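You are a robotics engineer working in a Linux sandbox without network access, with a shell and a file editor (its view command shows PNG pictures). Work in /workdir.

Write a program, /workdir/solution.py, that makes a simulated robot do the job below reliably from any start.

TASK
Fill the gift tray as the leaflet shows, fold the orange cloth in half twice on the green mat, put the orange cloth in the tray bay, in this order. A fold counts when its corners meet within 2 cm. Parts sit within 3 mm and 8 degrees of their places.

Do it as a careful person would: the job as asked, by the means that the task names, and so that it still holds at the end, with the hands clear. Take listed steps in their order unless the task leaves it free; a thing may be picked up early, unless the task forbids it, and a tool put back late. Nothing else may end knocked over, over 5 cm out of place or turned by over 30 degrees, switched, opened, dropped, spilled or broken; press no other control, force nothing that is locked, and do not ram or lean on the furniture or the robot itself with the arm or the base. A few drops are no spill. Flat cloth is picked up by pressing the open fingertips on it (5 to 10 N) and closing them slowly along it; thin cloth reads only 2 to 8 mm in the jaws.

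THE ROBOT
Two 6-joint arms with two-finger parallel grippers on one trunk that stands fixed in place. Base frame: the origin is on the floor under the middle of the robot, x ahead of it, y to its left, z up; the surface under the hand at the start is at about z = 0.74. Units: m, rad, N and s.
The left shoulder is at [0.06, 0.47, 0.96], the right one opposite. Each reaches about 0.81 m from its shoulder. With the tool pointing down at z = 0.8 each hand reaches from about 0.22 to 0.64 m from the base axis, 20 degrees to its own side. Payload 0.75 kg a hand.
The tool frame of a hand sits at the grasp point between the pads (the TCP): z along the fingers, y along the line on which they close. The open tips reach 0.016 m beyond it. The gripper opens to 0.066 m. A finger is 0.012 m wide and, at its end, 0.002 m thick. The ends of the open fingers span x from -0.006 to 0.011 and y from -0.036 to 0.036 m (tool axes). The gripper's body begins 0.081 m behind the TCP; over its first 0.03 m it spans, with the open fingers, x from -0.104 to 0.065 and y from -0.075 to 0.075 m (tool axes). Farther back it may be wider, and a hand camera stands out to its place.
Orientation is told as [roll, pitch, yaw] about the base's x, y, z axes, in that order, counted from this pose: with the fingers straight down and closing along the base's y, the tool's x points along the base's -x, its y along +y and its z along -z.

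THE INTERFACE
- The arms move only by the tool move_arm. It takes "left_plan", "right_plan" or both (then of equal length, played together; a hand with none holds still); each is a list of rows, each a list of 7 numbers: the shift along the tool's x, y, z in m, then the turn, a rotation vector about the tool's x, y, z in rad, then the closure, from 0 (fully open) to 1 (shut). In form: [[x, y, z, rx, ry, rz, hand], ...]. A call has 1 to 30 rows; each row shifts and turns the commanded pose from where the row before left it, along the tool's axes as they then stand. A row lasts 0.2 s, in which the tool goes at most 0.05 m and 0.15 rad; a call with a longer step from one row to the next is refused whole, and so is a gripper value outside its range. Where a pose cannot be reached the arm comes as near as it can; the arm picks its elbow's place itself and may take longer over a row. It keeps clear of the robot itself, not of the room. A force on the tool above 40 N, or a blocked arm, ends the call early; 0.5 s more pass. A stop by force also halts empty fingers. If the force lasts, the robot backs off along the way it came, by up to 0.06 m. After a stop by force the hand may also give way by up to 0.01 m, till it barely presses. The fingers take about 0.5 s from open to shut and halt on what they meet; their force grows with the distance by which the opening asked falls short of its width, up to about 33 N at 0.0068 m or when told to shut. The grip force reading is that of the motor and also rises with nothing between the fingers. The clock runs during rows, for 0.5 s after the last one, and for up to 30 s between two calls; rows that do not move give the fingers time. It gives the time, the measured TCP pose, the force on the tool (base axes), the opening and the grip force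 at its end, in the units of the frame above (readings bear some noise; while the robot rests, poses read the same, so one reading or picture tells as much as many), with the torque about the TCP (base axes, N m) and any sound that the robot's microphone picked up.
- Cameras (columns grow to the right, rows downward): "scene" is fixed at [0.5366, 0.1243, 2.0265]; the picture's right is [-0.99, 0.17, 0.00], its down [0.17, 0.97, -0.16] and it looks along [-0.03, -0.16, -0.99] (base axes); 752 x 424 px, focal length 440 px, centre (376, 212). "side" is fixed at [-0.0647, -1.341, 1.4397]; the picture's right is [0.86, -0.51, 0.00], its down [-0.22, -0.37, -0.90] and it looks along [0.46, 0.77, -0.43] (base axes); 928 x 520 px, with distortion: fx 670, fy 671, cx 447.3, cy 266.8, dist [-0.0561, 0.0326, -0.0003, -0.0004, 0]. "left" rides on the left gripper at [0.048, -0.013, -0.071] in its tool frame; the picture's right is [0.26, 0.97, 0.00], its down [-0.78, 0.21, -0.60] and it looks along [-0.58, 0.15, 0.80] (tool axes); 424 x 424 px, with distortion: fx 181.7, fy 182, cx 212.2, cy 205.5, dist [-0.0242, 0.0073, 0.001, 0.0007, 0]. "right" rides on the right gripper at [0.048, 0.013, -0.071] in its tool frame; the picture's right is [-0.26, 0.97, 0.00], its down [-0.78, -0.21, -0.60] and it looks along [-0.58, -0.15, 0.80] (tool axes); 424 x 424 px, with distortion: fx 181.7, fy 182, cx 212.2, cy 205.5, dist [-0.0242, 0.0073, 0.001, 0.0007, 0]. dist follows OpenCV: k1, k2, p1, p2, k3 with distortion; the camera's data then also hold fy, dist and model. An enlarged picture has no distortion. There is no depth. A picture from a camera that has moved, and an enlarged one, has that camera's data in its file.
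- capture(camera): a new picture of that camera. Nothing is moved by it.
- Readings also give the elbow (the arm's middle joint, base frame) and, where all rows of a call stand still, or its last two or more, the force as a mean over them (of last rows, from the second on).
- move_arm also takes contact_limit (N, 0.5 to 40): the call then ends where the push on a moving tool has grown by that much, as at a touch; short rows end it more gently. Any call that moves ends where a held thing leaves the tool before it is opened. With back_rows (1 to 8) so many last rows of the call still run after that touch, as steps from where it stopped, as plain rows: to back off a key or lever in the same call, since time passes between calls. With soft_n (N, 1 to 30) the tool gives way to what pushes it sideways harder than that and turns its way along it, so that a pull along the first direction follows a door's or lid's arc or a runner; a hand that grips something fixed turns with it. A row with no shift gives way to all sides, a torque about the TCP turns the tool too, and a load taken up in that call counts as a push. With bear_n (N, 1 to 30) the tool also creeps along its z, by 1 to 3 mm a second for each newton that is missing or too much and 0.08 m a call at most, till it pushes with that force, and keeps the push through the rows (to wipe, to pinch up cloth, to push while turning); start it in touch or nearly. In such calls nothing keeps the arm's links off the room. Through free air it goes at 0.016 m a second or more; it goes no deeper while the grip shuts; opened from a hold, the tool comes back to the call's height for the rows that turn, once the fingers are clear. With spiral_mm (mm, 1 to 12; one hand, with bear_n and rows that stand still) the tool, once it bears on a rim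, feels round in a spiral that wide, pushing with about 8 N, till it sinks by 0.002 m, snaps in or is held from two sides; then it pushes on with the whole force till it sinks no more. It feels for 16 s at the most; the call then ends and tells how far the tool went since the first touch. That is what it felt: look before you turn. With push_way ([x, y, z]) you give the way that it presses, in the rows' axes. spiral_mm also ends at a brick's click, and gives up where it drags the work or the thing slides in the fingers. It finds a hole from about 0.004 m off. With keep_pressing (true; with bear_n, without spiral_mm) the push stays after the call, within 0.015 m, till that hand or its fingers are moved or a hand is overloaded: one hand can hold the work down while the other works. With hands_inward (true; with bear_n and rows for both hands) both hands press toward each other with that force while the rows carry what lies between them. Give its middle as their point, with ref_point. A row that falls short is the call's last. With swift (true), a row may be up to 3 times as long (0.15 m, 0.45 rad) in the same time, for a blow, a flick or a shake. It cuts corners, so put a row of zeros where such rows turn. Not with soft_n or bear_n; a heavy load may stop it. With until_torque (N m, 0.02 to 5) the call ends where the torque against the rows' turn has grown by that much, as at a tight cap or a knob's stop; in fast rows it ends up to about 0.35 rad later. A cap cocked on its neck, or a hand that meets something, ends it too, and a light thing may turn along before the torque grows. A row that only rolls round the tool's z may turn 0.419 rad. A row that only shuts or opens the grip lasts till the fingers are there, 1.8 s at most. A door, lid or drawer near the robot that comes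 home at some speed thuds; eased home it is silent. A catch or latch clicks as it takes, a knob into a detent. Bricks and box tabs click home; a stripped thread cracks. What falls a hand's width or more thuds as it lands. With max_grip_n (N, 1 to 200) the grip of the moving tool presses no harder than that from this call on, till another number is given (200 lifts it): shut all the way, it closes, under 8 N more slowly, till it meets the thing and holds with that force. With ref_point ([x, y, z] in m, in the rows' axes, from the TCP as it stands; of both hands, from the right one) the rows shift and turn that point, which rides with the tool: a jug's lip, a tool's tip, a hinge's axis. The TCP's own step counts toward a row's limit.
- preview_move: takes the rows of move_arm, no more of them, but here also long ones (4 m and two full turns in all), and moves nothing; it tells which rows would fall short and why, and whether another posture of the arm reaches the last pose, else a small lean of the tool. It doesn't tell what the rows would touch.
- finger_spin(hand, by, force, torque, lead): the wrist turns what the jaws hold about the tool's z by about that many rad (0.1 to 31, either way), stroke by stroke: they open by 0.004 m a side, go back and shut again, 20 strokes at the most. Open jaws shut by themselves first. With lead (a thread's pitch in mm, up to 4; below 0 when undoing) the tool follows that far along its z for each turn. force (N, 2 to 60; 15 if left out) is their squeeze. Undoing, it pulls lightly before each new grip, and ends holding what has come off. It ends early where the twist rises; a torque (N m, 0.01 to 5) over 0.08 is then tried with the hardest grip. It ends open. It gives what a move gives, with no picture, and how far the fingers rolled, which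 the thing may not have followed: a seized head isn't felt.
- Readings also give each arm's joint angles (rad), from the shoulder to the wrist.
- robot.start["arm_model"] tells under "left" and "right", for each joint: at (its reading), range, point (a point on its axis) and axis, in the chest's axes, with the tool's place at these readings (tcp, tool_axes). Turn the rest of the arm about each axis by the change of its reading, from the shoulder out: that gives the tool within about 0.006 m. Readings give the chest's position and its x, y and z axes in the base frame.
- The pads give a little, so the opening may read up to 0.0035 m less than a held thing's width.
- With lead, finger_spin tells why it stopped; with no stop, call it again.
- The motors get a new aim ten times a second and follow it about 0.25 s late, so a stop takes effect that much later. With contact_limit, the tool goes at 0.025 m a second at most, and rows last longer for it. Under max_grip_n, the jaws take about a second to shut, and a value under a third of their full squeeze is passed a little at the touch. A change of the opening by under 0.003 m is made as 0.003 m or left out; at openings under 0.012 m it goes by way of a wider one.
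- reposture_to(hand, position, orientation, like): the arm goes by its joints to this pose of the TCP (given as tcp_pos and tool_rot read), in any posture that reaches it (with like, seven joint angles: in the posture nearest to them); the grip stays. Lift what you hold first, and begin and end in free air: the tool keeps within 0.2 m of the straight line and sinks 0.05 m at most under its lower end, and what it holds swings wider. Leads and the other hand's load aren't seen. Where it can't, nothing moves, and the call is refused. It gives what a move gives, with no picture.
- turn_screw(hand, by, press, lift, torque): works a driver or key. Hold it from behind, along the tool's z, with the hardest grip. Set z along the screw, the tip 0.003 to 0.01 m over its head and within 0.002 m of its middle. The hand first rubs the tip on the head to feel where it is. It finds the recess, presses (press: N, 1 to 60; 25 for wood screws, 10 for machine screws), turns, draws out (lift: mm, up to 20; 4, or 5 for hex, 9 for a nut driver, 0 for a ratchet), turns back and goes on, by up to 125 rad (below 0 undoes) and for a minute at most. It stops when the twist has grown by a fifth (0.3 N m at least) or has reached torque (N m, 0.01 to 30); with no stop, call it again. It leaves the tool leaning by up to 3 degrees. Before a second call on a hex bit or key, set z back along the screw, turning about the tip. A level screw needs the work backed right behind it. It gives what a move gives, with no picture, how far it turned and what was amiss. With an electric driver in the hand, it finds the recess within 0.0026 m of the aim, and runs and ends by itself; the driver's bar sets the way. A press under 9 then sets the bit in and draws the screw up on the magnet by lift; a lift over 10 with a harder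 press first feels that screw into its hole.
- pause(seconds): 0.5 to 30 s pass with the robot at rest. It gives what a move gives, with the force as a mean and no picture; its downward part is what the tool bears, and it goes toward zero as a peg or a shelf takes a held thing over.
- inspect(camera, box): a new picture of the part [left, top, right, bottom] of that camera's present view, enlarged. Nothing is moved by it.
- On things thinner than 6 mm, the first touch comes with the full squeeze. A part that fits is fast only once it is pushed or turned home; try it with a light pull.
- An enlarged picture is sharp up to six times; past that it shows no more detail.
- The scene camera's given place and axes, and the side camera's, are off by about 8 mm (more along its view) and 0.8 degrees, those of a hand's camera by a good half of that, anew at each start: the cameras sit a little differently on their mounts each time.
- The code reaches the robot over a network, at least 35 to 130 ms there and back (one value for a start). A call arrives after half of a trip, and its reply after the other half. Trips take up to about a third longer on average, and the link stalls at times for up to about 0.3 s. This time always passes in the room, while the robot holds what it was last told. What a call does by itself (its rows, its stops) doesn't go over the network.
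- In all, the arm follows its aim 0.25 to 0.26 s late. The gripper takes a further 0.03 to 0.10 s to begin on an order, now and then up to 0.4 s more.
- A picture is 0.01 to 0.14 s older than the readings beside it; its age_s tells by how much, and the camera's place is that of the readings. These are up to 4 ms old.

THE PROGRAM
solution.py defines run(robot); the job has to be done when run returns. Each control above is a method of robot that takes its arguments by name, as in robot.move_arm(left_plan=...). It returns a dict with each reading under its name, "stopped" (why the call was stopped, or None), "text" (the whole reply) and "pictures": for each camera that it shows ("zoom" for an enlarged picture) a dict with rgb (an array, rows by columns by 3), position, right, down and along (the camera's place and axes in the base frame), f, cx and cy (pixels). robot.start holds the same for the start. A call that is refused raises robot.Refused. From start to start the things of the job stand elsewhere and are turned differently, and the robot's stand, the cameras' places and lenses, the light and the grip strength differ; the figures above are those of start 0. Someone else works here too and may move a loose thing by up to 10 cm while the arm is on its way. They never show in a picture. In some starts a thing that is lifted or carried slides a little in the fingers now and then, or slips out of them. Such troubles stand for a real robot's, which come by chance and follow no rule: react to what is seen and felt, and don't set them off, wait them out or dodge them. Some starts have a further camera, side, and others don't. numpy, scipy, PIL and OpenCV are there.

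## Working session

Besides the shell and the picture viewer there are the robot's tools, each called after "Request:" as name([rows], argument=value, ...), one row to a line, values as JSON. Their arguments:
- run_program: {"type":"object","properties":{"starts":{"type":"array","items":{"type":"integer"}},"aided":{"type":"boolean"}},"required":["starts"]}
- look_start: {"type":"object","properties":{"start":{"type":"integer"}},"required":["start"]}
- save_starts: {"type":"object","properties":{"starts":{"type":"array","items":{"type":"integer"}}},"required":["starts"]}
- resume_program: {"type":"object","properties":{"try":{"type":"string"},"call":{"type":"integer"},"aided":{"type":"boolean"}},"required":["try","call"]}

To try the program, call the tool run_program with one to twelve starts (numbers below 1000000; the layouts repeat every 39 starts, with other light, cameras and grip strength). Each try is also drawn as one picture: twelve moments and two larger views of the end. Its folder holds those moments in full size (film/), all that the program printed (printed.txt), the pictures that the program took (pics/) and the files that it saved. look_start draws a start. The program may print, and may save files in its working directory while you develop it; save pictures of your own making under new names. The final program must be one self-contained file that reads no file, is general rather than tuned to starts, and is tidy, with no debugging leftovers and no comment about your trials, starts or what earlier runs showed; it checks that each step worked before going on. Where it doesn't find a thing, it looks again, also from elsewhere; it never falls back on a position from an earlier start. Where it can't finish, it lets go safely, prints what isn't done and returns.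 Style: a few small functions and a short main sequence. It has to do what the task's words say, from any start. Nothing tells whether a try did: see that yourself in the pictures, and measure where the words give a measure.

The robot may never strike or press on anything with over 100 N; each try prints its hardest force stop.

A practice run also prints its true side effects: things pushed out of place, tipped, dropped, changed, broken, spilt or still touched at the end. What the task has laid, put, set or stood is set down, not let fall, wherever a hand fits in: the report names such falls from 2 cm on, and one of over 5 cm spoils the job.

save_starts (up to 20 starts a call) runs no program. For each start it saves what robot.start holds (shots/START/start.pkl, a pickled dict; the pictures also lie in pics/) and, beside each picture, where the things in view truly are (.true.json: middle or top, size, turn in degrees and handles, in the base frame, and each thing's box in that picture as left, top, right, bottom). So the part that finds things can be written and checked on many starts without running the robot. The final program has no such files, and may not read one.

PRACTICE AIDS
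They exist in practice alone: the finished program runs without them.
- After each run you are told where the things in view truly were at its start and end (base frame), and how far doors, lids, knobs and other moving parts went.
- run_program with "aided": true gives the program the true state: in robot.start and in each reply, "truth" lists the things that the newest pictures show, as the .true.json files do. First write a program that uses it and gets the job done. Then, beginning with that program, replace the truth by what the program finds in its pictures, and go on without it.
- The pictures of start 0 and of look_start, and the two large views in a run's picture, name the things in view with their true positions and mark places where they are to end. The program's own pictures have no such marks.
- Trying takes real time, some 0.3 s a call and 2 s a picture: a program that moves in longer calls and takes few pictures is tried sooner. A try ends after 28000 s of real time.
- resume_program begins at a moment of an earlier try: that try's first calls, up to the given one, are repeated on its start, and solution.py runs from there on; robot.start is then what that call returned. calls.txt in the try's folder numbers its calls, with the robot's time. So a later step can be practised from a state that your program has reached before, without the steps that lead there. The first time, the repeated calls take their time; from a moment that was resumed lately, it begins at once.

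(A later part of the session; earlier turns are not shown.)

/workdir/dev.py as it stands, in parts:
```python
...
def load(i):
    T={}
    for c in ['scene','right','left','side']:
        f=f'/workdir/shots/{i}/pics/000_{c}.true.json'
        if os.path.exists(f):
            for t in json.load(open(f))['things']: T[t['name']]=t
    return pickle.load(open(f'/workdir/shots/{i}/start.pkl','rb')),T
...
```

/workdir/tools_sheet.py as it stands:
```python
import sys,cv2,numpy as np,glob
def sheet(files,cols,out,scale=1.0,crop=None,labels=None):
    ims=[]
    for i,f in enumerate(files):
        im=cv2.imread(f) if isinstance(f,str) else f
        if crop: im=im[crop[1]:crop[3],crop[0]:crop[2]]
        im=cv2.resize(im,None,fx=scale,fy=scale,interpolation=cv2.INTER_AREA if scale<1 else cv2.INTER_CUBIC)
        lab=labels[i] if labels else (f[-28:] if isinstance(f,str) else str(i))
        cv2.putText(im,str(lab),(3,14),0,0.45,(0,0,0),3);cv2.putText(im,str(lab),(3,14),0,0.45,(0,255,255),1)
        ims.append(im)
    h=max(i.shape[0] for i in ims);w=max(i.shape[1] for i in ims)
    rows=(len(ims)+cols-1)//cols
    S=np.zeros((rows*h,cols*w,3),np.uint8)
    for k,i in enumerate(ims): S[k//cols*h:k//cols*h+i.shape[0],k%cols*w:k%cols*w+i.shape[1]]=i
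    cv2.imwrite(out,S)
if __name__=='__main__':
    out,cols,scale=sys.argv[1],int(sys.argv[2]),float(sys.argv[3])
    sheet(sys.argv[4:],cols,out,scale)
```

```bash
cd /workdir; cat src/d_bench.py; cat src/e_parts.py
```

```text
# ---------------------------------------------------------------- the table and all that is on it

PARKED = {"left": tool_pose((0.25, 0.45, 1.0), -30 * DEG), "right": tool_pose((0.24, -0.62, 1.0))}
ON_TABLE = [0.05, 0.05, 1e-4, 1e-3, 1e-3]


class Trouble(Exception):
    """A step that could not be done."""


class Bench:
    """The robot, what it believes, and its ways of looking."""

    def __init__(self, robot):
        self.robot, self.belief = robot, Belief()
        self.left, self.right = self.arms = [Arm(robot, self.belief, side) for side in ("left", "right")]
        self.overhead = Overhead(robot, self.belief)
        self.tray, self.mat = Tray(), Oblong("mat", PALE, 0)
        self.parts = {name: Part(name) for name in PROFILES}
        self.leaflet, self.doubted = None, set()
        for arm in self.arms:
            Fit(self.belief, View(robot.start["pictures"][arm.side]), arm, [arm.fingers]).keep()

    def where(self, body):
        return body.pose(self.belief)

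    def known(self):
        return [part for part in self.parts.values() if part.seat is not None]

    def on_mat(self, points, margin):
        x, y, yaw, *half = self.belief["mat"]
        return (abs(carry(inv(pose((x, y, 0), UP * yaw)), points)[..., :2]) < np.array(half) - margin).all(-1)

    def beyond_tray(self, points):
        """How far the points lie outside the tray, seen from straight above."""
        return (abs(carry(inv(self.where(self.tray)), points)[..., :2]) - (TRAY_X, TRAY_Y)).max(-1)

    def park(self, *arms):
        together({arm: shifted(arm.true(), UP * max(TABLE + 0.17 - arm.tip()[2], 0)) for arm in arms},
                 {arm: PARKED[arm.side] for arm in arms}, step=0.045)

    def from_above(self, low, high, step, level=TABLE):
        """An enlarged overhead view of this stretch of the table, and its chart."""
        camera = self.overhead.pose(self.belief)
        corners = [(x, y, level) for x in (low[0], high[0]) for y in (low[1], high[1])]
        view = self.overhead.look(box_round(self.overhead.first, camera, corners))
        return view, Chart(view, camera, low, high, step, level)

    def survey(self):
        """Finds the tray, the mat, the leaflet and the loose parts from above."""
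        view = self.overhead.look()
        chart = Chart(view, self.overhead.pose(self.belief), (0.15, -0.85), (1.0, 0.85), 0.004)
        lining = chart.largest(is_crimson(chart.rgb), 0.036, 0.012)
        green = chart.largest(is_green(chart.rgb), 0.02)
        if min(len(lining), len(green)) < 200:
            raise Trouble("the tray and the mat were not found")
        if "mat" not in self.belief:
            self.belief.reset("mat", rectangle_round(green), [0.05, 0.05, 0.1, 0.02, 0.02])
        if "tray" not in self.belief or Fit(self.belief, view, self.overhead, [self.tray]).support[self.tray] < 0.45:
            self.belief.reset("tray", rectangle_round(lining)[:3], [0.05, 0.05, 0.1])
        Fit(self.belief, view, self.overhead, [self.tray, self.mat], [self.tray], search=0).keep()
        self.find_leaflet(chart)
        if any(part.carrier is None for part in self.parts.values()):
            y = self.belief["tray"][1]
            self.find_parts(self.overhead, *self.from_above((0.19, y - 0.15), (0.75, y + 0.42), 0.0015))

    def find_leaflet(self, chart):
        """Notes the near edge of the leaflet's foot as x for each y."""
        pale = (np.linalg.norm(chart.tints() - TINTS["candle"], axis=-1) < 0.3) & self.on_mat(chart.points, 0.015)
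        card = chart.largest(pale & (chart.points[..., 0] > self.belief["tray"][0] + 0.18), 0.02, 0.03)
        ys = np.arange(-0.9, 0.9, 0.01)
        self.leaflet = ys, np.array([card[abs(card[:, 1] - y) < 0.03, 0].min(initial=1.0) for y in ys])

    def find_parts(self, camera, view, chart):
        loose = [part for part in self.parts.values() if part.carrier is None]
        found = spot_parts(chart, loose, [self.where(p)[:3, 3] for p in self.known() if p.carrier is not None])
        for part in loose:
            part.seat = None
        for part, point in found.items():
            in_bay = (abs(carry(inv(self.where(self.tray)), point)[:2] - (BAY_X, 0)) < TRAY_Y).all()
            part.put(self.belief, None, pose(point + UP * FLOOR * in_bay), ON_TABLE)
        bodies = self.known() + [self.tray]
        Fit(self.belief, view, camera, bodies + [self.mat], bodies, search=0).keep()

    def sight(self, arm, hems=()):
        """Looks through the hand's camera and refines all that it sees. Gives the bodies that are not as believed."""
        view = arm.look()
        solid = [self.tray, arm.fingers] + self.known()
        bodies = [*solid, *hems, self.mat]
        fit = Fit(self.belief, view, arm, bodies, solid)
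        amiss = [b for b in bodies if fit.counts[b] > 15 and fit.support[b] < 0.35 and b not in (self.mat, arm.fingers)]
        if amiss:
            fit = Fit(self.belief, view, arm, [b for b in bodies if b not in amiss], solid)
        fit.keep()
        self.last = view, fit
        return amiss


# ---------------------------------------------------------------- picking and placing

# How far above each part's foot the fingertips take it, and its width there.
GRIPS = {"stand": (0.019, 0.026), "blue jar": (0.020, 0.036), "green jar": (0.020, 0.036), "bell": (0.056, 0.0134),
         "candlestick": (0.031, 0.026), "candle": (0.025, 0.020), "stick": (0.018, 0.012)}
PLATFORM_X = 0.176
IN_HAND = np.array([0.0015, 0.0007, 0.0015, 1 * DEG, 2 * DEG])
IN_PLACE = np.array([0.001, 0.001, 0.001, 1 * DEG, 1 * DEG])
ORDER = ["stand", "blue jar", "candlestick", "green jar", "bell", "stick", "candle"]


def hand_points(opening):
    """Points on the fingers, the gripper's body and the camera, in the tool's frame."""
    levels = [-0.081, -0.045, -0.028, -0.015, 0.017]
    points = [(x, side * (opening / 2 + y), z) for z in np.linspace(-0.081, 0.017, 15) for side in (-1, 1)
              for x in np.linspace(np.interp(z, levels, [-0.026, -0.023, -0.017, -0.0125, -0.004]),
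                                   np.interp(z, levels, [0.026, 0.025, 0.019, 0.015, 0.01]), 3)
              for y in np.linspace(0, np.interp(z, levels, [0.042, 0.042, 0.031, 0.015, 0.002]), 3)]
    points += [(x, y, -0.081) for x in np.linspace(-0.104, 0.065, 11) for y in np.linspace(-0.075, 0.075, 10)]
    points += [(-0.13, y, z) for y in (-0.04, 0, 0.04) for z in (-0.11, -0.16)]
    points += [(x, y, -0.06) for x in (0.035, 0.055, 0.07) for y in (-0.035, 0, 0.035)]
    return np.array(points)


def clearance(bench, points, spared=()):
    """How far the points are from the robot's platform, the leaflet, the tray and the parts."""
    x, y, height = (points - UP * TABLE).T
    gaps = [x - PLATFORM_X + 0.01, (np.interp(y, *bench.leaflet) + 0.5 * height - x) * 0.9 - 0.005]
    if bench.tray not in spared:
        gaps.append(np.maximum(bench.beyond_tray(points), (height - RIM) * 2))
    for part in bench.known():
        if part not in spared:
            way = points - bench.where(part)[:3, 3]
            widest = np.maximum.accumulate(part.radii[::-1])[::-1]
            out = np.hypot(way[:, 0], way[:, 1]) - np.interp(way[:, 2], part.heights, widest)
            gaps.append(np.where(way[:, 2] > part.height, np.hypot(np.maximum(out, 0), way[:, 2] - part.height), out))
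    return np.min(gaps)


def ease(bench, T, opening, spared):
    """How well the right hand can work at this pose: room round it, less what strains the arm. Under 0 is bad."""
    arm = bench.right
    q = arm.solve(T, arm.comfortable(T))
    strain = max(arm.stretch(shifted(T, UP * 0.04)) - 0.57, 0) + max(25 * DEG - q[4], 0) * 0.05
    strain += max(abs(q[5]) - 155 * DEG, 0) * 0.05 + np.linalg.norm((arm.forward(q)[0] - T)[:3, 3])
    return min(clearance(bench, carry(T, hand_points(opening)), spared), 0.014) - strain * 0.7


def home_of(bench, part):
    """What the part goes into, its seat there, and how deep the hole is."""
    if part.name in WELLS:
        return bench.tray, pose((WELL_X, WELLS[part.name][0], WELL_FLOOR)), RIM - WELL_FLOOR
    name, height = SOCKETS[part.name]
    return bench.parts[name], pose(UP * height), bench.parts[name].height - height


def placing_yaw(bench, part, tilt):
    """The best way to face when setting the part in its place, and its merit."""
    holder, seat, _ = home_of(bench, part)
    (height, width), foot = GRIPS[part.name], (bench.where(holder) @ seat)[:3, 3]
    inward = -np.sign(foot[1] - bench.belief["tray"][1])
    merits = {yaw: ease(bench, tip_pose(foot + UP * height, yaw, tilt), width + 0.01, (part, holder))
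              + 0.001 * inward * np.sin(yaw) for yaw in np.arange(-105, 106, 15) * DEG}
    return max(merits.items(), key=lambda item: item[1])


def plan_grasp(bench, part):
    """The yaw and tilt with the most room for the fingers, both at the part and at its place."""
    height, width = GRIPS[part.name]
    point, merits = bench.where(part)[:3, 3] + UP * height, {}
    for tilt in np.array([0, -10, 10, 18, 26, 34]) * DEG:
        later, there = placing_yaw(bench, part, tilt)
        for yaw in np.arange(-120, 151, 15) * DEG:
            here = ease(bench, tip_pose(point, yaw, tilt), width + 0.016, (part,))
            merits[yaw, tilt] = min(here, there) + 0.3 * (here + there) - 0.006 * abs(tilt) - 0.0004 * abs(yaw - later)
    return max(merits, key=merits.get)


def travel(bench, goal, part=None, closure=None):
    """Takes the right hand up, across and down to goal. A held part goes no higher than it needs to."""
    arm, start = bench.right, bench.right.true()
    points = hand_points(JAWS if part is None else arm.opening)
    if part is not None:
        points = np.vstack([points, carry(inv(start) @ bench.where(part), circle(part.radius, 0, 12))])
    for level in TABLE + np.arange(0.11 if part is None else 0.04, 0.2, 0.01):
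        a, b = (shifted(T, UP * max(level - (T @ TIP)[2, 3], 0)) for T in (start, goal))
        if min(clearance(bench, carry(T, points), (part,)) for T in between(a, b, 0.015)[1:] or [b]) > 0.014:
            break
    return arm.follow(between(start, a, 0.02) + between(a, b, 0.04) + between(b, goal, 0.02), closure)


def all_is_well(bench, part):
    """Looks through the right hand's camera. Tells whether the part, the tray and what is loose are as believed."""
    amiss = bench.sight(bench.right)
    if part in amiss and part.carrier is bench.right.fingers and holds(bench.right, part):
        bench.belief.loosen(part.name, IN_HAND * (2, 1, 4, 1, 5))
        amiss = bench.sight(bench.right)
    neighbours = {body for body in amiss if body is not bench.tray and body.carrier is None} - bench.doubted
    bench.doubted |= neighbours
    return not (neighbours or part in amiss or bench.tray in amiss)


def holds(arm, part):
    return 0.008 < arm.opening < 2 * part.radius + 0.002


def home_in(bench, part, goal, within, tries=4):
    """Looks and corrects till the fingertips are over the pose that goal() gives."""
    for left in range(tries, -1, -1):
        if not all_is_well(bench, part):
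            return False
        if not left or np.linalg.norm((bench.right.tip() - (goal() @ TIP)[:3, 3])[:2]) < within:
            return True
        bench.right.come_down(goal())


def pick(bench, part):
    """Takes the part from the table. Tells whether it is in the fingers."""
    arm, (height, width) = bench.right, GRIPS[part.name]
    yaw, tilt = plan_grasp(bench, part)

    def above(level):
        return tip_pose(bench.where(part)[:3, 3] + UP * level, yaw, tilt)

    travel(bench, above(part.height + 0.05), closure=1 - (width + 0.016) / JAWS)
    if not all_is_well(bench, part):
        return False
    arm.go(above(part.height + 0.005), step=0.015)
    if not home_in(bench, part, lambda: above(part.height + 0.005), 0.002):
        return False
    arm.go(above(height), step=0.008)
    if not home_in(bench, part, lambda: above(height), 0.0016, 3):
        return False
    work_jaws([arm], width - 0.004, 5)
    work_jaws([arm], 0, 2)
    if abs(arm.opening - width) > 0.0045:
        work_jaws([arm], width + 0.016)
        return False
    seat = inv(arm.true()) @ pose(bench.where(part)[:3, 3], UP * yaw)
    seat[1, 3] = 0
    part.put(bench.belief, arm.fingers, seat, IN_HAND)
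    return True


def place(bench, part):
    """Sets the held part into its place. Tells whether it was let go there."""
    arm, (holder, seat, depth) = bench.right, home_of(bench, part)
    yaw, _ = placing_yaw(bench, part, stance(arm.true())[4])

    def above(level):
        foot = (bench.where(holder) @ seat)[:3, 3] + UP * level
        return pose(foot, UP * yaw) @ inv(bench.where(part)) @ arm.true()

    travel(bench, above(depth + 0.025), part)
    bench.belief.loosen(part.name, IN_HAND)
    if not (holds(arm, part) and all_is_well(bench, part)):
        return False
    for _ in range(4):
        arm.go(above(depth + 0.006), step=0.008)
        if not (home_in(bench, part, lambda: above(depth + 0.006), 0.001) and holds(arm, part)):
            return False
        arm.follow([above(depth + 0.018)] * 2 + [above(z) for z in np.linspace(depth + 0.012, -0.001, 6)])
        bench.belief.loosen(part.name, IN_HAND)
        bench.sight(arm)
        off = (inv(bench.where(holder) @ seat) @ bench.where(part))[:3, 3]
        log("down", part.name, (off / MM).round(1), arm.force)
        if off[2] < 0.005:
            work_jaws([arm], GRIPS[part.name][1] + 0.011, 4)
            part.put(bench.belief, holder, seat, IN_PLACE)
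            arm.go(shifted(arm.true(), UP * (part.height - GRIPS[part.name][0] + 0.02)), step=0.01)
            return True
    return False


def set_part(bench, part):
    """Gets one part into its place, looking afresh whenever something is not as believed."""
    arm = bench.right
    for _ in range(7):
        if part.seat is not None and (part.carrier is arm.fingers or pick(bench, part)) and place(bench, part):
            if part not in bench.sight(arm):
                return
        log("again", part.name, arm.opening)
        if part.carrier is not arm.fingers or not holds(arm, part):
            part.carrier = None
        bench.park(arm)
        bench.survey()
    raise Trouble(f"the {part.name} is not in its place")


def fill_tray(bench):
    for name in ORDER:
        set_part(bench, bench.parts[name])
```

```bash
cd /workdir; cat src/f_cloth.py; cat y5.py; cat y8.py; cat y9.py; cat dbg.py; cat mk.sh rs.sh lg.sh
```

```text
# ---------------------------------------------------------------- seeing the cloth

# Corners and edge middles, from the near left corner round by the right: the edge middles are odd.
RING = np.array([(-1, 1), (-1, 0), (-1, -1), (0, -1), (1, -1), (1, 0), (1, 1), (0, 1)])


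def cloth_from_above(bench, low=(0.15, -0.25), high=(0.8, 0.55)):
    """An overhead view, and the points where it shows the cloth on the mat."""
    view, chart = bench.from_above(low, high, 0.002)
    free = bench.on_mat(chart.points, 0.005) & (bench.beyond_tray(chart.points) > 0.015)
    points = chart.largest(is_warm(chart.rgb) & free, 0.03, 0.01)
    if len(points) < 2000:
        raise Trouble("the cloth was not found on the mat")
    return view, points


def trace(bench, view, sheet, search=1.0):
    fit = Fit(bench.belief, view, bench.overhead, [*sheet.hems, bench.tray, bench.mat], [bench.tray], search)
    fit.keep()
    bench.last = view, fit


def find_cloth(bench):
    view, points = cloth_from_above(bench)
    x, y, yaw, *half = rectangle_round(points)
    sheet = Sheet(bench.belief, (x, y, yaw), RING * half, [0.004, 0.004, 0.02], 0.006)
    trace(bench, view, sheet)
    return sheet


def frame(sheet, belief):
    """The middle of the sheet's corners, its yaw, and its axes ahead and to the left."""
    corners = sheet.points(belief)[::len(sheet.hems) // 4]
    ahead = unit(corners[2:].sum(0) - corners[:2].sum(0))
    return corners.mean(0), np.arctan2(ahead[1], ahead[0]), ahead, np.cross(UP, ahead)


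# ---------------------------------------------------------------- handling the cloth

def leaning(point, yaw=0.0, ahead=0.0, left=0.0):
    """The tool's pose with the fingertips at point, turned by yaw, then pointing ahead and to the left by degrees."""
    lean = pose(point, (left * DEG, 0, 0)) @ pose(rotvec=(0, -ahead * DEG, 0))
    return lean @ tool_pose((0, 0, 0), yaw * DEG) @ inv(TIP)


def reaching(arm, point, yaw, heading=None, ahead=0.0):
    """The pose nearest to this one in which the arm reaches point, by leaning along heading or from the shoulder."""
    heading = np.arctan2(*(point - arm.shoulder)[1::-1]) if heading is None else heading
    for tilt in np.arange(50) * DEG:
        T = pose(point, tilt * np.array([np.sin(heading), -np.cos(heading), 0])) @ leaning((0, 0, 0), yaw / DEG, ahead)
        if arm.stretch(T) < 0.58:
            break
    return T


def raised(goals, height):
    return {arm: shifted(goal, UP * height) for arm, goal in goals.items()}


def has_cloth(*arms):
    return all(0.0007 < arm.opening < 0.009 for arm in arms)


def hover(bench, goals, sheet, opening):
    """Brings the hands over the poses that goals() gives and looks at the sheet from there."""
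    together(raised(goals(), 0.09), closure=1 - opening / JAWS, step=0.04)
    for arm in goals():
        bench.sight(arm, sheet.hems)


def press_and_close(goals, opening, force, rows):
    together(raised(goals, 0.012), step=0.015)
    together(raised(goals, 0.002), step=0.004)
    play({arm: arm.still([arm.closure] * 3) for arm in goals}, bear_n=force)
    work_jaws(goals, opening, rows, bear_n=force)


def crease(bench):
    """Gathers a crease across the middle of the cloth, so that both hands can take it by its ends."""
    arm, sheet = bench.left, find_cloth(bench)

    def middle():
        centre, yaw, _, left = frame(sheet, bench.belief)
        return {arm: reaching(arm, centre + 0.02 * left, yaw - 90 * DEG, yaw - 90 * DEG)}

    arm.go(tool_pose(frame(sheet, bench.belief)[0] + (-0.1, 0.17, 0.2), -30 * DEG), step=0.045)
    bench.sight(arm, sheet.hems)
    hover(bench, middle, sheet, 0.05)
    log('flat', *[mm(d[:2]) for d in sheet.points(bench.belief)[::2] - corners()])
    press_and_close(middle(), 0.008, 4, 6)
    together(raised(middle(), 0.012), step=0.005)
    work_jaws([arm], 0.03, 2)
    bench.park(arm)


def take_by_crease(bench):
    """Pinches the middles of the left and right edges. Gives how much cloth lies between the hands."""
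    sheet = find_cloth(bench)
    cv2.imwrite('fit%03d.jpg' % ROBOT.n, draw(*bench.last))

    def ends():
        points, (_, yaw, ahead, left) = sheet.points(bench.belief), frame(sheet, bench.belief)
        goals = {}
        for arm, sign, i in ((bench.left, 1, 7), (bench.right, -1, 3)):
            between_corners = (points[i - 1] + points[(i + 1) % 8]) / 2
            point = points[i] + ahead * (ahead @ (between_corners - points[i])) - sign * 0.022 * left
            goals[arm] = reaching(arm, point, yaw - sign * 90 * DEG, yaw - sign * 90 * DEG)
        return goals

    hover(bench, ends, sheet, 0.042)
    log('creased', *[mm(d[:2]) for d in sheet.points(bench.belief)[::2] - corners()])
    press_and_close(ends(), 0, 2, 8)
    if max(arm.opening for arm in bench.arms) > 0.006:
        work_jaws(bench.arms, 0, 4, bear_n=2)
    points, left = sheet.points(bench.belief), frame(sheet, bench.belief)[3]
    return CLOTH - (points[7] - bench.left.tip()) @ left - (bench.right.tip() - points[3]) @ left


def lay_down(bench, span, x, y):
    """Lifts the cloth by its crease and lays it down doubled, with the crease at x on its far side."""
    way = bench.left.tip() - bench.right.tip()
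    start, yaw = (bench.left.tip() + bench.right.tip()) / 2, np.arctan2(-way[0], way[1])

    def hands(centre, height, ahead=0.0, yaw=0.0):
        half = (span / 2 - 0.002) * np.array([-np.sin(yaw), np.cos(yaw), 0])
        return {arm: reaching(arm, np.r_[centre[:2], TABLE + height] + sign * half, yaw - sign * 90 * DEG, None, ahead)
                for arm, sign in zip(bench.arms, (1, -1))}

    back = np.array([x - LAYING[-1][0], y, 0])
    together(hands(start, 0.06, 0, yaw), hands((start + back) / 2, 0.19, 0, yaw), hands(back, 0.19, -20), step=0.02)
    together(*[hands(back + (s, 0, 0), height, ahead) for s, height, ahead in LAYING], step=0.012)
    end = bench.right.tip()
    work_jaws(bench.arms, 0.02, 2)
    bench.park(*bench.arms)
    return end


LAYING = [(0, 0.146, -20), (0.03, 0.13, -20), (0.075, 0.113, -20), (0.125, 0.085, -15), (0.175, 0.035, -10),
          (0.205, 0.006, 0)]


def lift_end(bench, sheet, end):
    """The left hand takes the right end of the crease and lifts it, so that a finger fits under the end."""
    arm, end = bench.left, np.r_[end[:2], TABLE]
    arm.go(leaning(end + (0, 0.1, 0.1), 0, 0, -10), step=0.045)
    hover(bench, lambda: {arm: leaning(end, 90, 0, -20)}, sheet, 0.036)
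    log('strip', mm(sheet.points(bench.belief)[2] - UP * TABLE), mm(sheet.points(bench.belief)[0] - UP * TABLE), 'far right', mm(sheet.points(bench.belief)[4] - end))
    arm.go(leaning(end + UP * 0.019, 90, 0, -20), step=0.015)
    arm.go(leaning(end + UP * 0.007, 90, 0, -20), step=0.004)
    work_jaws([arm], 0, 8)
    depth = arm.tip()[0] - sheet.points(bench.belief)[2, 0]
    arm.go(leaning(end + (-0.025, 0.01, 0.08), 90, 0, -20), step=0.012)
    return depth


def scoop(bench, corner):
    """The right hand slides one finger under the lifted end and takes both layers by the near corner."""
    arm = bench.right

    def low_finger(x, y, z=0.0, opening=JAWS):
        return tip_pose(corner + (x, y, z + 0.003), roll=52 * DEG) @ pose((0, opening / 2, 0))

    arm.go(low_finger(0.042, -0.065, 0.06), 0, step=0.04)
    bench.sight(arm)
    arm.go(low_finger(0.042, -0.045, 0.03), step=0.015)
    arm.go(low_finger(0.042, -0.03), step=0.005)
    arm.look()
    arm.follow(between(arm.true(), low_finger(0.042, 0.017), 0.008))
    arm.go(low_finger(0.024, 0.017), step=0.008)
    shares = np.r_[np.linspace(0.1, 1, 10), 1, 1]
    arm.follow([low_finger(0.024, 0.017 + 0.005 * t, 0.01 * t, JAWS * (1 - t)) for t in shares], shares)


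def lower_corner(bench, guess):
    """The near left corner of the cloth as the right hand's camera shows it, or None."""
    arm = bench.right
    chart = Chart(arm.look(), arm.pose(bench.belief), guess - 0.07, guess + 0.07, 0.001, TABLE + 0.002)
    points = chart.largest(is_warm(chart.rgb), 0.003)
    if len(points) > 300:
        corner = points[np.argmax(points @ (-1, 1, 0))]
        if chart.seen[np.linalg.norm(chart.points - corner, axis=-1) < 0.005].all():
            return corner[:2]


def turn_over(bench, span):
    """Both hands draw the right end up and back, then pull it low over the rest till the corners meet."""
    left, right = bench.arms

    def hands(x, y, height, side, ahead=30, rise=0.0, yaw=0, left_side=-42):
        return {right: leaning((x, y, TABLE + height), 0, ahead, side),
                left: leaning((x + np.sqrt(span ** 2 - rise ** 2), y, TABLE + height + rise), yaw, 0, left_side)}

    x, y = 0.42 - span, right.tip()[1]
    corner = np.array([0.31, 0.052])
    together(hands(x, y - 0.015, 0.065, 28, -3, 0.04, 65, -35), hands(x, (y - 0.135) / 2, 0.12, 8, 8, 0.02, 30),
             hands(x, -0.135, 0.155, -2, 22, 0, 0, -45), step=0.012)
    bench.robot.pause(seconds=2)
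    together(*[hands(corner[0] + 0.024, corner[1] - short, height, side)
               for short, height, side in ((0.16, 0.115, -5), (0.11, 0.07, -15), (0.06, 0.04, -20))], step=0.012)
    for short, height, side in ((0.04, 0.03, -17), (0.025, 0.022, -14)):
        seen = lower_corner(bench, corner)
        corner = corner if seen is None else seen
        C = corners(); log('* seen', seen is not None and mm(seen - (C[0] + C[3])[:2] / 2), 'Y', mm(corner), 'ear', mm((C[1] + C[2]) / 2 - right.tip() + UP * TABLE))
        together(hands(corner[0] + 0.024, corner[1] - short, height, side), step=0.012)
    cp(bench, 'laid')
    work_jaws(bench.arms, 0.02, 3)
    together({arm: shifted(arm.true(), UP * 0.05) for arm in bench.arms}, step=0.01)
    bench.park(*bench.arms)


def take_by_fold(bench, inside=0.035, opening=0.05, height=-0.002):
    """The right hand pins the cloth behind the middle of its last fold and gathers the fold against that finger."""
    arm, sheet = bench.right, find_cloth(bench)
    cv2.imwrite('fit%03d.jpg' % ROBOT.n, draw(*bench.last)); bench.last = None
    fold = sheet.points(bench.belief)[3]
    log('square', *[mm(p[:2]) for p in sheet.points(bench.belief)])

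    def jaws(opening, height):
        return leaning(fold + (0, inside - opening / 2, height), 0, 10)

    arm.go(jaws(opening, 0.1), 1 - opening / JAWS, step=0.04)
    bench.sight(arm)
    arm.follow(between(arm.true(), jaws(opening, 0.02), 0.015) + between(jaws(opening, 0.02), jaws(opening, height), 0.004))
    openings = np.r_[np.linspace(opening, 0, 13)[1:], 0, 0]
    arm.follow([jaws(w, height) for w in openings], 1 - openings / JAWS)
    four(bench, 'shut')


def draw_into_bay(bench, height=0.04):
    """Draws the folded cloth over the tray's rim and lets go of it in the bay."""
    arm, start = bench.right, bench.right.tip()
    bay = carry(bench.where(bench.tray), (BAY_X, 0, FLOOR))
    way = [(start[0], start[1] - 0.01, TABLE + height), (bay[0], bay[1] + TRAY_Y + 0.01, TABLE + height),
           (bay[0], bay[1] + 0.05, TABLE + height), bay + (0, -0.01, 0.015), bay + (0, -0.04, 0.006)]
    together(*[{arm: leaning(point, 0, 10)} for point in way], step=0.012); four(bench, 'drag')
    work_jaws([arm], 0.024, 3)
    arm.go(shifted(arm.true(), UP * 0.05), step=0.01)
    bench.park(arm)
def fold1(b):
    crease(b);s=take_by_crease(b);cp(b,"pinched %.3f"%s);b.end=lay_down(b,s,.445,.145);pairs(b,"laid");cp(b,"fold1")
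def fold2(b):
    sh=find_cloth(b);cv2.imwrite('fit%03d.jpg'%ROBOT.n,draw(*b.last));b.last=None;d=lift_end(b,sh,b.end);b.sh,b.depth=sh,d;cp(b,'sail %.3f'%d)
    scoop(b,sh.points(b.belief)[2]);b.right.look();cp(b,'scooped')
    turn_over(b,d-.016);four(b,'FOLD2');b.from_above((.24,-.17),(.52,.14),.01);cp(b,'fold2')
def bay(b,**k):
    take_by_fold(b,**k);cp(b,'loop');draw_into_bay(b);four(b,'BAY');x,y=b.belief['tray'][:2];b.from_above((x-.16,y-.13),(x+.1,y+.13),.01)
def run(robot):
    b=begin(robot);b.park(*b.arms);b.survey()
    x,y=b.belief['tray'][:2]
    for p,yaw,tilt in(((.32,y,.93),0,10),((.38,y+.17,.9),60,0)):
        b.right.go(tool_pose(p,yaw*DEG,tilt*DEG),step=.045);b.sight(b.right)
    try:
        for name in ORDER: cp(b,name);set_part(b,b.parts[name])
        b.park(b.right);cp(b,'filled');fold1(b);fold2(b);bay(b)
    except Trouble as e: print(e)
    stars()
def cocked(arm,goal,rise,lean,side):
    tip=(goal@TIP)[:3,3];out=unit((tip-arm.shoulder)*(1,1,0))
    return pose(tip+UP*rise,(np.cross(out,UP)*lean+out*side)*DEG)@pose(-tip)@goal
def run(robot):
    b=begin(robot);r=b.right;np.set_printoptions(precision=1)
    for p,yaw,tilt in(((.512,-.48,.88),90,0),((.56,-.3,.88),-60,18)):
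        g=tip_pose(p,yaw*DEG,tilt*DEG);r.go(g)
        for name,rise,lean,side,shares in(('old',.012,0,0,(1,1,.5,0)),('new',.01,2.5,1.5,(1,1,.5,0)),('fast',.01,2.5,1.5,(1,1,0)),('big',.014,4,3,(1,1,.5,0))):
            E=[]
            for k in range(7):
                r.follow([cocked(r,g,rise*s,lean*s,side*s) for s in shares]);r.read(ROBOT.pause(seconds=.5));E.append((r.tip()-p)*1e3)
            E=np.array(E);print(name,np.hypot(E[:,0],E[:,1]),'z',abs(E[1:,2]).max().round(1))


import pickle,time
np.set_printoptions(suppress=True,linewidth=200)
NAMES={'incense stand':'stand','blue powder jar':'blue jar','brass bell':'bell','green powder jar':'green jar','brass candlestick':'candlestick','white candle':'candle','stubby incense stick':'stick'}
def draw(view,fit,scale=1):
    im=cv2.resize(view.rgb[:,:,::-1],None,fx=scale,fy=scale,interpolation=cv2.INTER_CUBIC)
    ok=getattr(fit,'on_edge',np.zeros(len(fit.outline.pixels),bool))
    for u,o in zip(fit.outline.pixels,ok): cv2.circle(im,tuple(((u*scale-.5)*16).astype(int)),12,(255,255,0) if o else (255,0,255),-1,cv2.LINE_AA,4)
    return im
class Counted:
    def __init__(s,robot,start=None,n=0): s._r=robot;s.start=start or robot.start;s.n=n;s.Refused=robot.Refused;s.truth={t['name']:t for t in robot.start.get('truth',[])}
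    def __getattr__(s,k):
        if k.startswith('__'): raise AttributeError(k)
        f=getattr(s._r,k)
        def g(**kw):
            s.n+=1;r=f(**kw);s.truth.update({t['name']:t for t in r.get('truth',[])})
            if r.get('stopped'): log('STOP',r['stopped'][:200])
            return r
        return g
    def __getstate__(s): return dict(n=s.n)
    def __setstate__(s,d): s.__dict__.update(d)
LOG=open('log.txt','w');ROBOT=None
def log(*a): print(ROBOT.n,*a,file=LOG,flush=True)
def nm(b): return 'h%d'%b.index if hasattr(b,'index') else getattr(b,'name',None) or (b.keys[0] if b.keys else 'fing')
_sight=Bench.sight
def sight(s,arm,*a,**k):
    before=arm.true();out=_sight(s,arm,*a,**k);v,F=s.last;d=six(inv(before)@arm.true());s.last=None
    cv2.imwrite('fit%03d.jpg'%ROBOT.n,draw(v,F,1.5))
    log('sight',arm.side[0],' '.join('%s%.1f(%d)'%(nm(b)[:7],F.support[b],F.counts[b]) for b in F.support if F.counts[b]),'d',(d[:3]*1e3).round(1),(d[3:]/DEG).round(1),'tip',(arm.tip()*1e3).round(1),'AMISS '+str([nm(b) for b in out]) if out else '')
    return out
Bench.sight=sight
def cp(bench,tag=''):
    """state for a resumed try"""
    import copy
    first=bench.overhead.first;slim=copy.copy(first);slim.rgb=slim.smooth=None;bench.overhead.first=slim
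    reps=[a.__dict__.pop('reply',None) for a in bench.arms]
    import io
    class P(pickle.Pickler):
        def persistent_id(s,o): return o.__name__ if isinstance(o,type) and o.__name__ in globals() and globals()[o.__name__] is o and o.__module__==Bench.__module__ else None
        def reducer_override(s,o):
            if type(o).__module__==Bench.__module__ and not isinstance(o,type):
                return (type(o).__new__ if False else __import__('copyreg')._reconstructor,(type(o),dict if isinstance(o,dict) else object,{} if isinstance(o,dict) else None),dict(n=o.n) if isinstance(o,Counted) else o.__dict__,None,iter(o.items()) if isinstance(o,dict) else None)
            return NotImplemented
    with open('cp_%d.pkl'%ROBOT.n,'wb') as f: P(f).dump(bench)
    bench.overhead.first=first;log('checkpoint',tag)
    for a,r in zip(bench.arms,reps): a.reply=r
def begin(robot):
    global ROBOT
    if 'CP' not in globals():
        ROBOT=Counted(robot);return Bench(ROBOT)
    import base64,zlib,io
    class U(pickle.Unpickler):
        def persistent_load(s,k): return globals()[k]
    bench=U(io.BytesIO(zlib.decompress(base64.b64decode(CP)))).load();ROBOT=bench.robot
    ROBOT.__init__(robot,n=ROBOT.n);return bench

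def corners(tag='',fresh=True):
    if fresh: ROBOT.truth.update({t['name']:t for t in ROBOT._r.capture(camera='scene').get('truth',[])});ROBOT.n+=1
    return np.array(ROBOT.truth['orange cloth']['own_corners'])-UP*TABLE if 'orange cloth' in ROBOT.truth else np.zeros((4,3))
def mm(v): return '(%s)'%','.join('%d'%x for x in np.round(np.asarray(v)*1e3))
def pairs(b,tag):
    C=corners();log('*',tag,'right',mm((C[1]+C[2])/2),mm(C[1]-C[2]),'left',mm((C[0]+C[3])/2),mm(C[0]-C[3]),'w',[a.opening for a in b.arms]);return C
def four(b,tag):
    C=corners();log('*',tag,'C3',mm(C[3]),*[mm(C[i]-C[3]) for i in(0,1,2)],'max %d'%(1e3*max(np.linalg.norm(p-q) for p in C for q in C)),'w',[a.opening for a in b.arms]);return C
def side(P,r):
    if 'side' in ROBOT.start['pictures']:
        global SIDE
        if 'SIDE' not in globals(): SIDE=View(ROBOT.capture(camera='side')['pictures']['side'])
        ROBOT.inspect(camera='side',box=[int(x) for x in box_round(SIDE,SIDE.stated,np.array(P)+r*np.array([(1,1,0),(1,-1,0),(-1,1,0),(-1,-1,0),(0,0,.7)]))])
def stars():
    LOG.flush();print(''.join(l[:150].rstrip()+'\n' for l in open('log.txt') if 'STOP' in l or 'again' in l or '*' in l or 'WRIST' in l),end='')
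_rows=Arm.rows
def rows_checked(a,path,closures):
    q=a.q;low=9;far=0
    for T in path: q=a.solve(T,q);low=min(low,q[4]);far=max(far,a.stretch(T))
    if low<15*DEG or abs(q[[3,5]]).max()>165*DEG or far>REACH+.012: log('WRIST',a.side,round(low/DEG),round(far,3),np.round(q/DEG))
    return _rows(a,path,closures)
Arm.rows=rows_checked
#!/bin/bash
# usage: [CP=runs/NNN_startS/cp_N.pkl] ./mk.sh files...   (debug build)
cat src/[a-y]_*.py dbg.py "$@" > solution.py
[ -n "$CP" ] && python3 -c "import zlib,base64;print('CP=',repr(base64.b64encode(zlib.compress(open('$CP','rb').read()))))" >> solution.py
python3 -m py_compile solution.py
#!/bin/bash
# usage: ./rs.sh runs/NNN_startS/cp_N.pkl 'python statements' [extra files]
printf 'def run(robot):\n    b=begin(robot);l,r=b.arms\n    %s\n' "$2" > xr.py
CP=$1 ./mk.sh "${@:3}" xr.py
#!/bin/bash
# lg.sh START|- FROM TO
d=$(ls -d runs/*_start${1/-/*} | tail -1); awk -v a=$2 -v b=$3 '$1>=a && $1<=b' $d/log.txt | cut -c1-${4:-220}
```

```bash
cd /workdir; cat fs.py sp.py; cat dev.py; ls runs | tail -30
```

```text
import sys
from tools_sheet import *
# fs.py START|- HEIGHT COLS n n n ... (fit pictures; p12 = pics/012_*)
d=sorted(glob.glob('runs/*_start'+sys.argv[1].replace('-','*')) if '_' not in sys.argv[1] else glob.glob('runs/'+sys.argv[1]))[-1];h=int(sys.argv[2]);fs=[]
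for a in sys.argv[4:]:
    if ':' in a:
        lo,hi=map(int,a.split(':'));fs+=[f for f in sorted(glob.glob(d+'/*.jpg'),key=lambda f:f[-7:]) if lo<=int(f[-7:-4])<=hi]
    elif a[0]=='p': fs+=glob.glob(d+'/pics/%03d_*.png'%int(a[1:]))
    elif a[0]=='z': fs+=[sorted(glob.glob(d+'/pics/*zoom.png'))[int(a[1:])]]
    else: fs+=glob.glob(d+'/*%03d.jpg'%int(a))
ims=[]
for f in fs:
    i=cv2.imread(f);k=min(h/i.shape[0],1.45*h/i.shape[1]);ims.append(cv2.resize(i,None,fx=k,fy=k,interpolation=cv2.INTER_AREA))
sheet(ims,int(sys.argv[3]),'tmp/a.png',1,labels=[f.split('/')[-1][:-4] for f in fs])
import sys
from tools_sheet import *
run=sys.argv[1];h=int(sys.argv[2]);cols=int(sys.argv[3]);pat=sys.argv[4];sel=sys.argv[5] if len(sys.argv)>5 else ':'
if run=='-': run=sorted(glob.glob('runs/*'))[-1][5:8]
fs=[]
for d in sorted(glob.glob(f'runs/{run}*')):
    z=sorted(f for p in pat.split('+') for f in glob.glob(d+f'/pics/*{p}.png')+glob.glob(d+f'/{p}*.png'))
    fs+=[z[i] for i in eval(sel) if -len(z)<=i<len(z)] if ',' in sel else eval('z[%s]'%sel)
ims=[]
for f in fs:
    i=cv2.imread(f);k=min(h/i.shape[0],1.45*h/i.shape[1]);ims.append(cv2.resize(i,None,fx=k,fy=k,interpolation=cv2.INTER_AREA))
sheet(ims,cols,'tmp/a.png',1,labels=[f[14:].replace('/pics','').replace('.png','') for f in fs]);print(len(fs))
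import json,pickle,numpy as np,cv2,glob,os
from tools_sheet import sheet
def load(i):
    T={}
    for c in ['scene','right','left','side']:
        f=f'/workdir/shots/{i}/pics/000_{c}.true.json'
        if os.path.exists(f):
            for t in json.load(open(f))['things']: T[t['name']]=t
    return pickle.load(open(f'/workdir/shots/{i}/start.pkl','rb')),T
def pic(f):
    p=json.load(open(f.replace('.png','.json')))
    for k in ['position','right','down','along','dist']:
        if k in p: p[k]=np.array(p[k],float)
    p['rgb']=cv2.imread(f)[:,:,::-1].copy()
    return p
def proj(p,P):
    d=np.asarray(P,float)-p['position']
    z=d@p['along'];x=(d@p['right'])/z;y=(d@p['down'])/z
    if 'dist' in p:
        k1,k2,p1,p2,k3=p['dist'];r=x*x+y*y;g=1+r*(k1+r*(k2+r*k3))
        x,y=x*g+2*p1*x*y+p2*(r+2*x*x),y*g+p1*(r+2*y*y)+2*p2*x*y
    return np.stack([p['cx']+p['f']*x,p['cy']+p.get('fy',p['f'])*y],-1)
def rect(p,o,u,v,w,h):
    U,V=np.meshgrid(np.arange(w),np.arange(h))
    uv=proj(p,np.asarray(o)+U[...,None]*np.asarray(u)+V[...,None]*np.asarray(v)).astype(np.float32)
    return cv2.remap(p['rgb'][:,:,::-1].copy(),uv[...,0]-.5,uv[...,1]-.5,cv2.INTER_CUBIC)
NAMES={'incense stand':'stand','blue powder jar':'blue jar','brass bell':'bell','green powder jar':'green jar','brass candlestick':'candlestick','white candle':'candle','stubby incense stick':'stick'}
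065_start4
065_start8
066_start24
067_start12
068_start30
069_start30
070_start0
071_start0
072_start12
072_start16
072_start19
072_start26
072_start30
072_start36
073_start16
074_start16
075_start16
076_start16
077_start16
078_start16
079_start16
080_start16
081_start1
081_start20
081_start26
081_start27
081_start7
081_start8
082_start27
082_start7
```

View /workdir/start0/pics/000_scene.png

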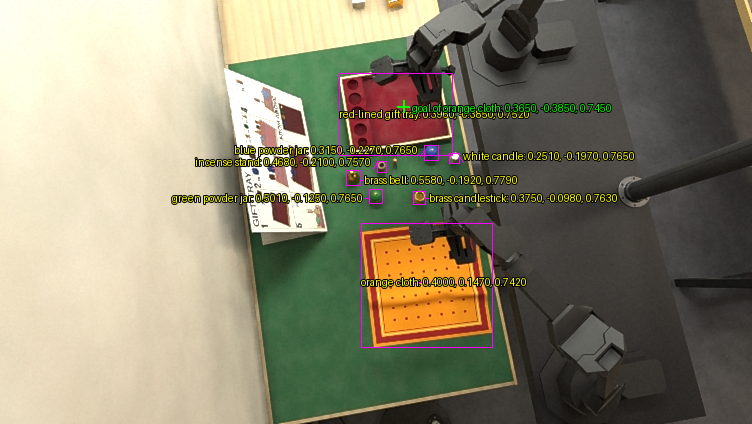

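```bash
cd /workdir; ls tmp | head -50; ls runs | head -12; ls runs/003*/pics runs/004*/pics | head -40
```

```text
a.png
b.png
c.png
q.py
tray1543.png
tray3528.png
003_start5
004_start5
005_start0
006_start8
007_start17
008_start17
009_start13
009_start34
009_start4
010_start0
010_start10
010_start13
runs/003_start5/pics:
000_left.json
000_left.png
000_right.json
000_right.png
000_scene.json
000_scene.png
000_side.json
000_side.png

runs/004_start5/pics:
000_left.json
000_left.png
000_right.json
000_right.png
000_scene.json
000_scene.png
000_side.json
000_side.png
001_zoom.json
001_zoom.png
002_zoom.json
002_zoom.png
003_zoom.json
003_zoom.png
004_zoom.json
004_zoom.png
005_zoom.json
005_zoom.png
006_zoom.json
006_zoom.png
007_zoom.json
007_zoom.png
```

```bash
cd /workdir; ls runs/00[3-6]*/pics | grep png; python3 sp.py 004 420 3 zoom
```

```text
000_left.png
000_right.png
000_scene.png
000_side.png
000_left.png
000_right.png
000_scene.png
000_side.png
001_zoom.png
002_zoom.png
003_zoom.png
004_zoom.png
005_zoom.png
006_zoom.png
007_zoom.png
000_left.png
000_right.png
000_scene.png
000_side.png
000_left.png
000_right.png
000_scene.png
000_side.png
004_zoom.png
005_zoom.png
006_zoom.png
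007_zoom.png
008_zoom.png
009_zoom.png
010_zoom.png
011_zoom.png
012_zoom.png
013_zoom.png
015_right.png
018_right.png
020_right.png
022_right.png
025_right.png
027_right.png
029_right.png
032_right.png
034_right.png
037_right.png
039_right.png
042_right.png
044_right.png
047_right.png
049_right.png
052_right.png
054_right.png
057_right.png
059_right.png
061_right.png
064_right.png
066_right.png
068_right.png
069_zoom.png
070_zoom.png
7
```

View /workdir/tmp/a.png

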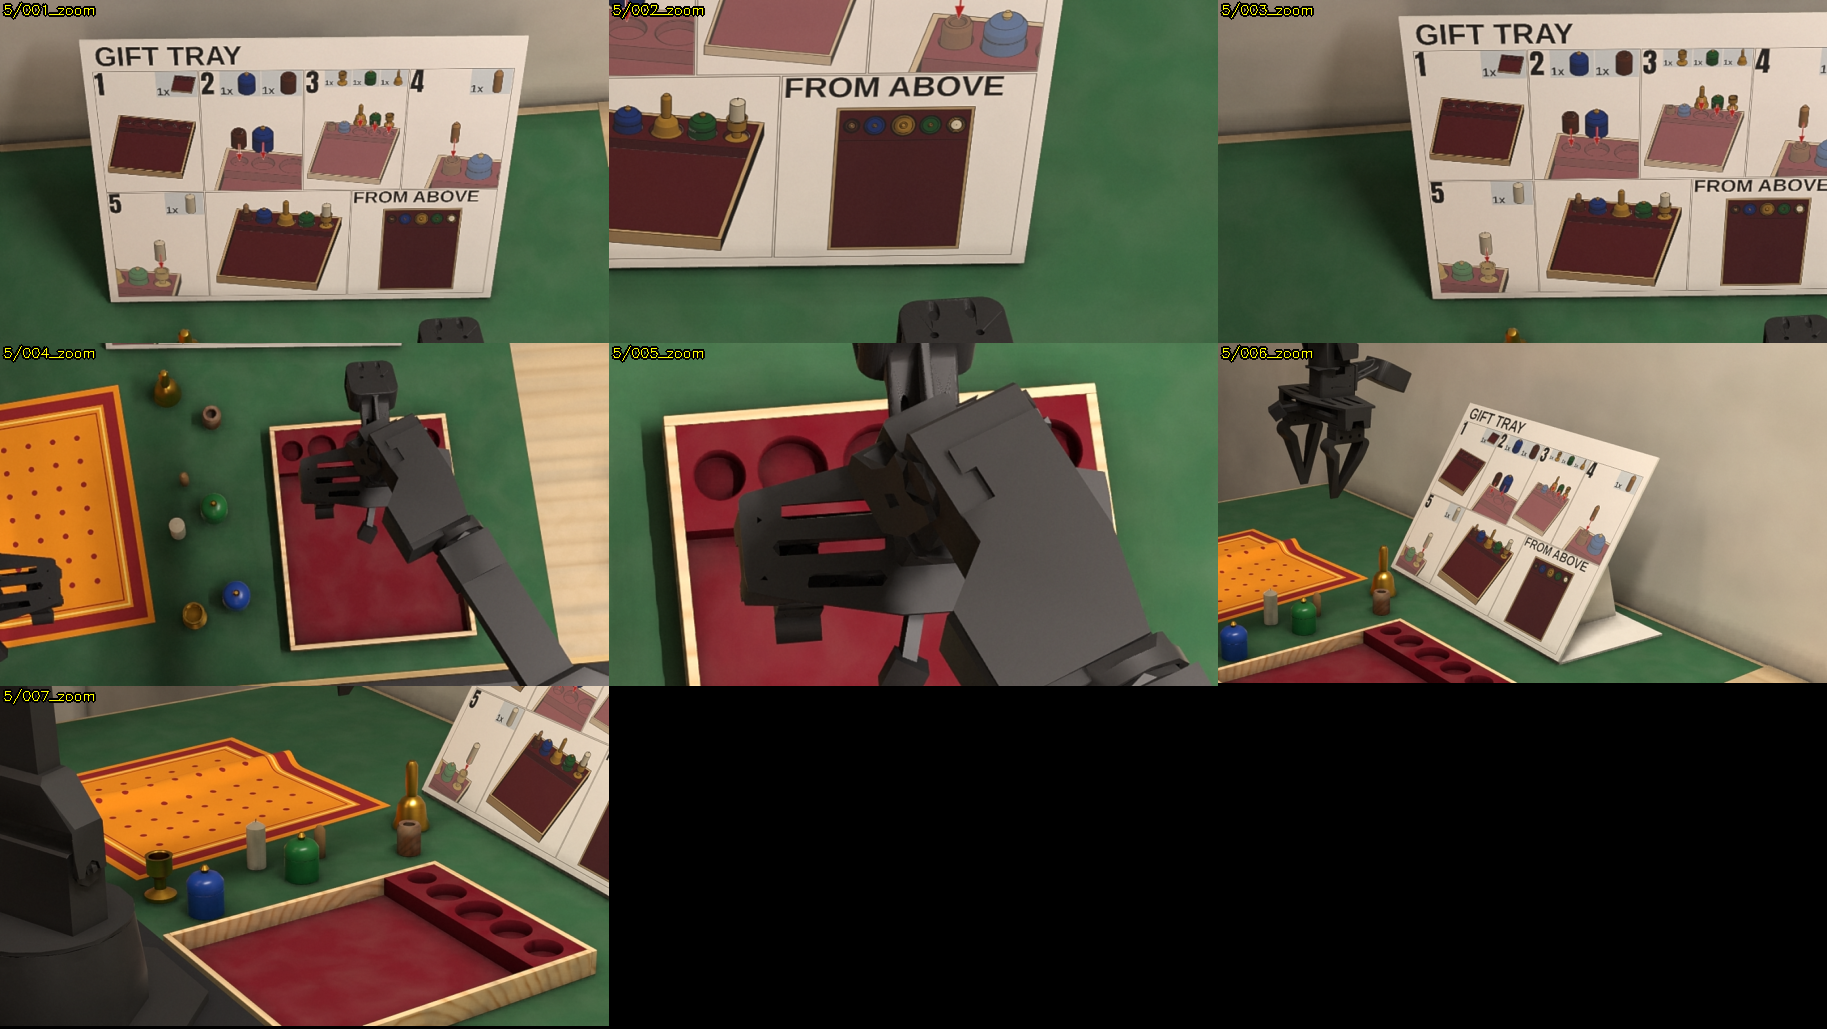

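```bash
cd /workdir; python3 -c "
from dev import *
s,T=load(0)
for k,v in T.items(): print(k,{a:b for a,b in v.items() if a not in('name','box')})
"; ./lg.sh 7 40 100 200 | grep -v "^[0-9]* checkpoint" | head -70
```

```text
incense stand {'centre': [0.468, -0.21, 0.757], 'size': [0.026, 0.026, 0.034], 'yaw': -124.0, 'tilt': 0, 'foot_top_z': [0.74, 0.774]}
blue powder jar {'centre': [0.315, -0.227, 0.765], 'size': [0.036, 0.036, 0.051], 'yaw': -81.0, 'tilt': 0, 'foot_top_z': [0.74, 0.791]}
brass bell {'centre': [0.558, -0.192, 0.779], 'size': [0.042, 0.042, 0.079], 'yaw': -79.0, 'tilt': 0, 'foot_top_z': [0.74, 0.819]}
green powder jar {'centre': [0.501, -0.125, 0.765], 'size': [0.036, 0.036, 0.051], 'yaw': -156.0, 'tilt': 0, 'foot_top_z': [0.74, 0.791]}
brass candlestick {'centre': [0.375, -0.098, 0.763], 'size': [0.032, 0.032, 0.046], 'yaw': -52.0, 'tilt': 0, 'foot_top_z': [0.74, 0.786]}
white candle {'centre': [0.251, -0.197, 0.765], 'size': [0.02, 0.02, 0.051], 'yaw': 13.0, 'tilt': 0, 'foot_top_z': [0.74, 0.791]}
stubby incense stick {'centre': [0.426, -0.217, 0.758], 'size': [0.012, 0.012, 0.036], 'yaw': 46.0, 'tilt': 0, 'foot_top_z': [0.74, 0.776]}
orange cloth {'centre': [0.4, 0.147, 0.742], 'corners': [[0.578, 0.303, 0.74], [0.238, 0.32, 0.74], [0.222, -0.01, 0.74], [0.561, -0.027, 0.74]], 'top_z': 0.757, 'own_corners': [[0.238, 0.32, 0.74], [0.222, -0.01, 0.74], [0.561, -0.027, 0.74], [0.578, 0.303, 0.74]], 'lies_open': 1.0}
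green mat {'top': [0.547, -0.08, 0.74], 'size': [1.08, 0.68], 'yaw': -90.0}
tray bay {'top': [0.365, -0.385, 0.745], 'size': [0.232, 0.232], 'yaw': -90.0}
red-lined gift tray {'centre': [0.396, -0.385, 0.752], 'size': [0.244, 0.306, 0.024], 'yaw': -90.0, 'tilt': 0, 'foot_top_z': [0.74, 0.764]}
```

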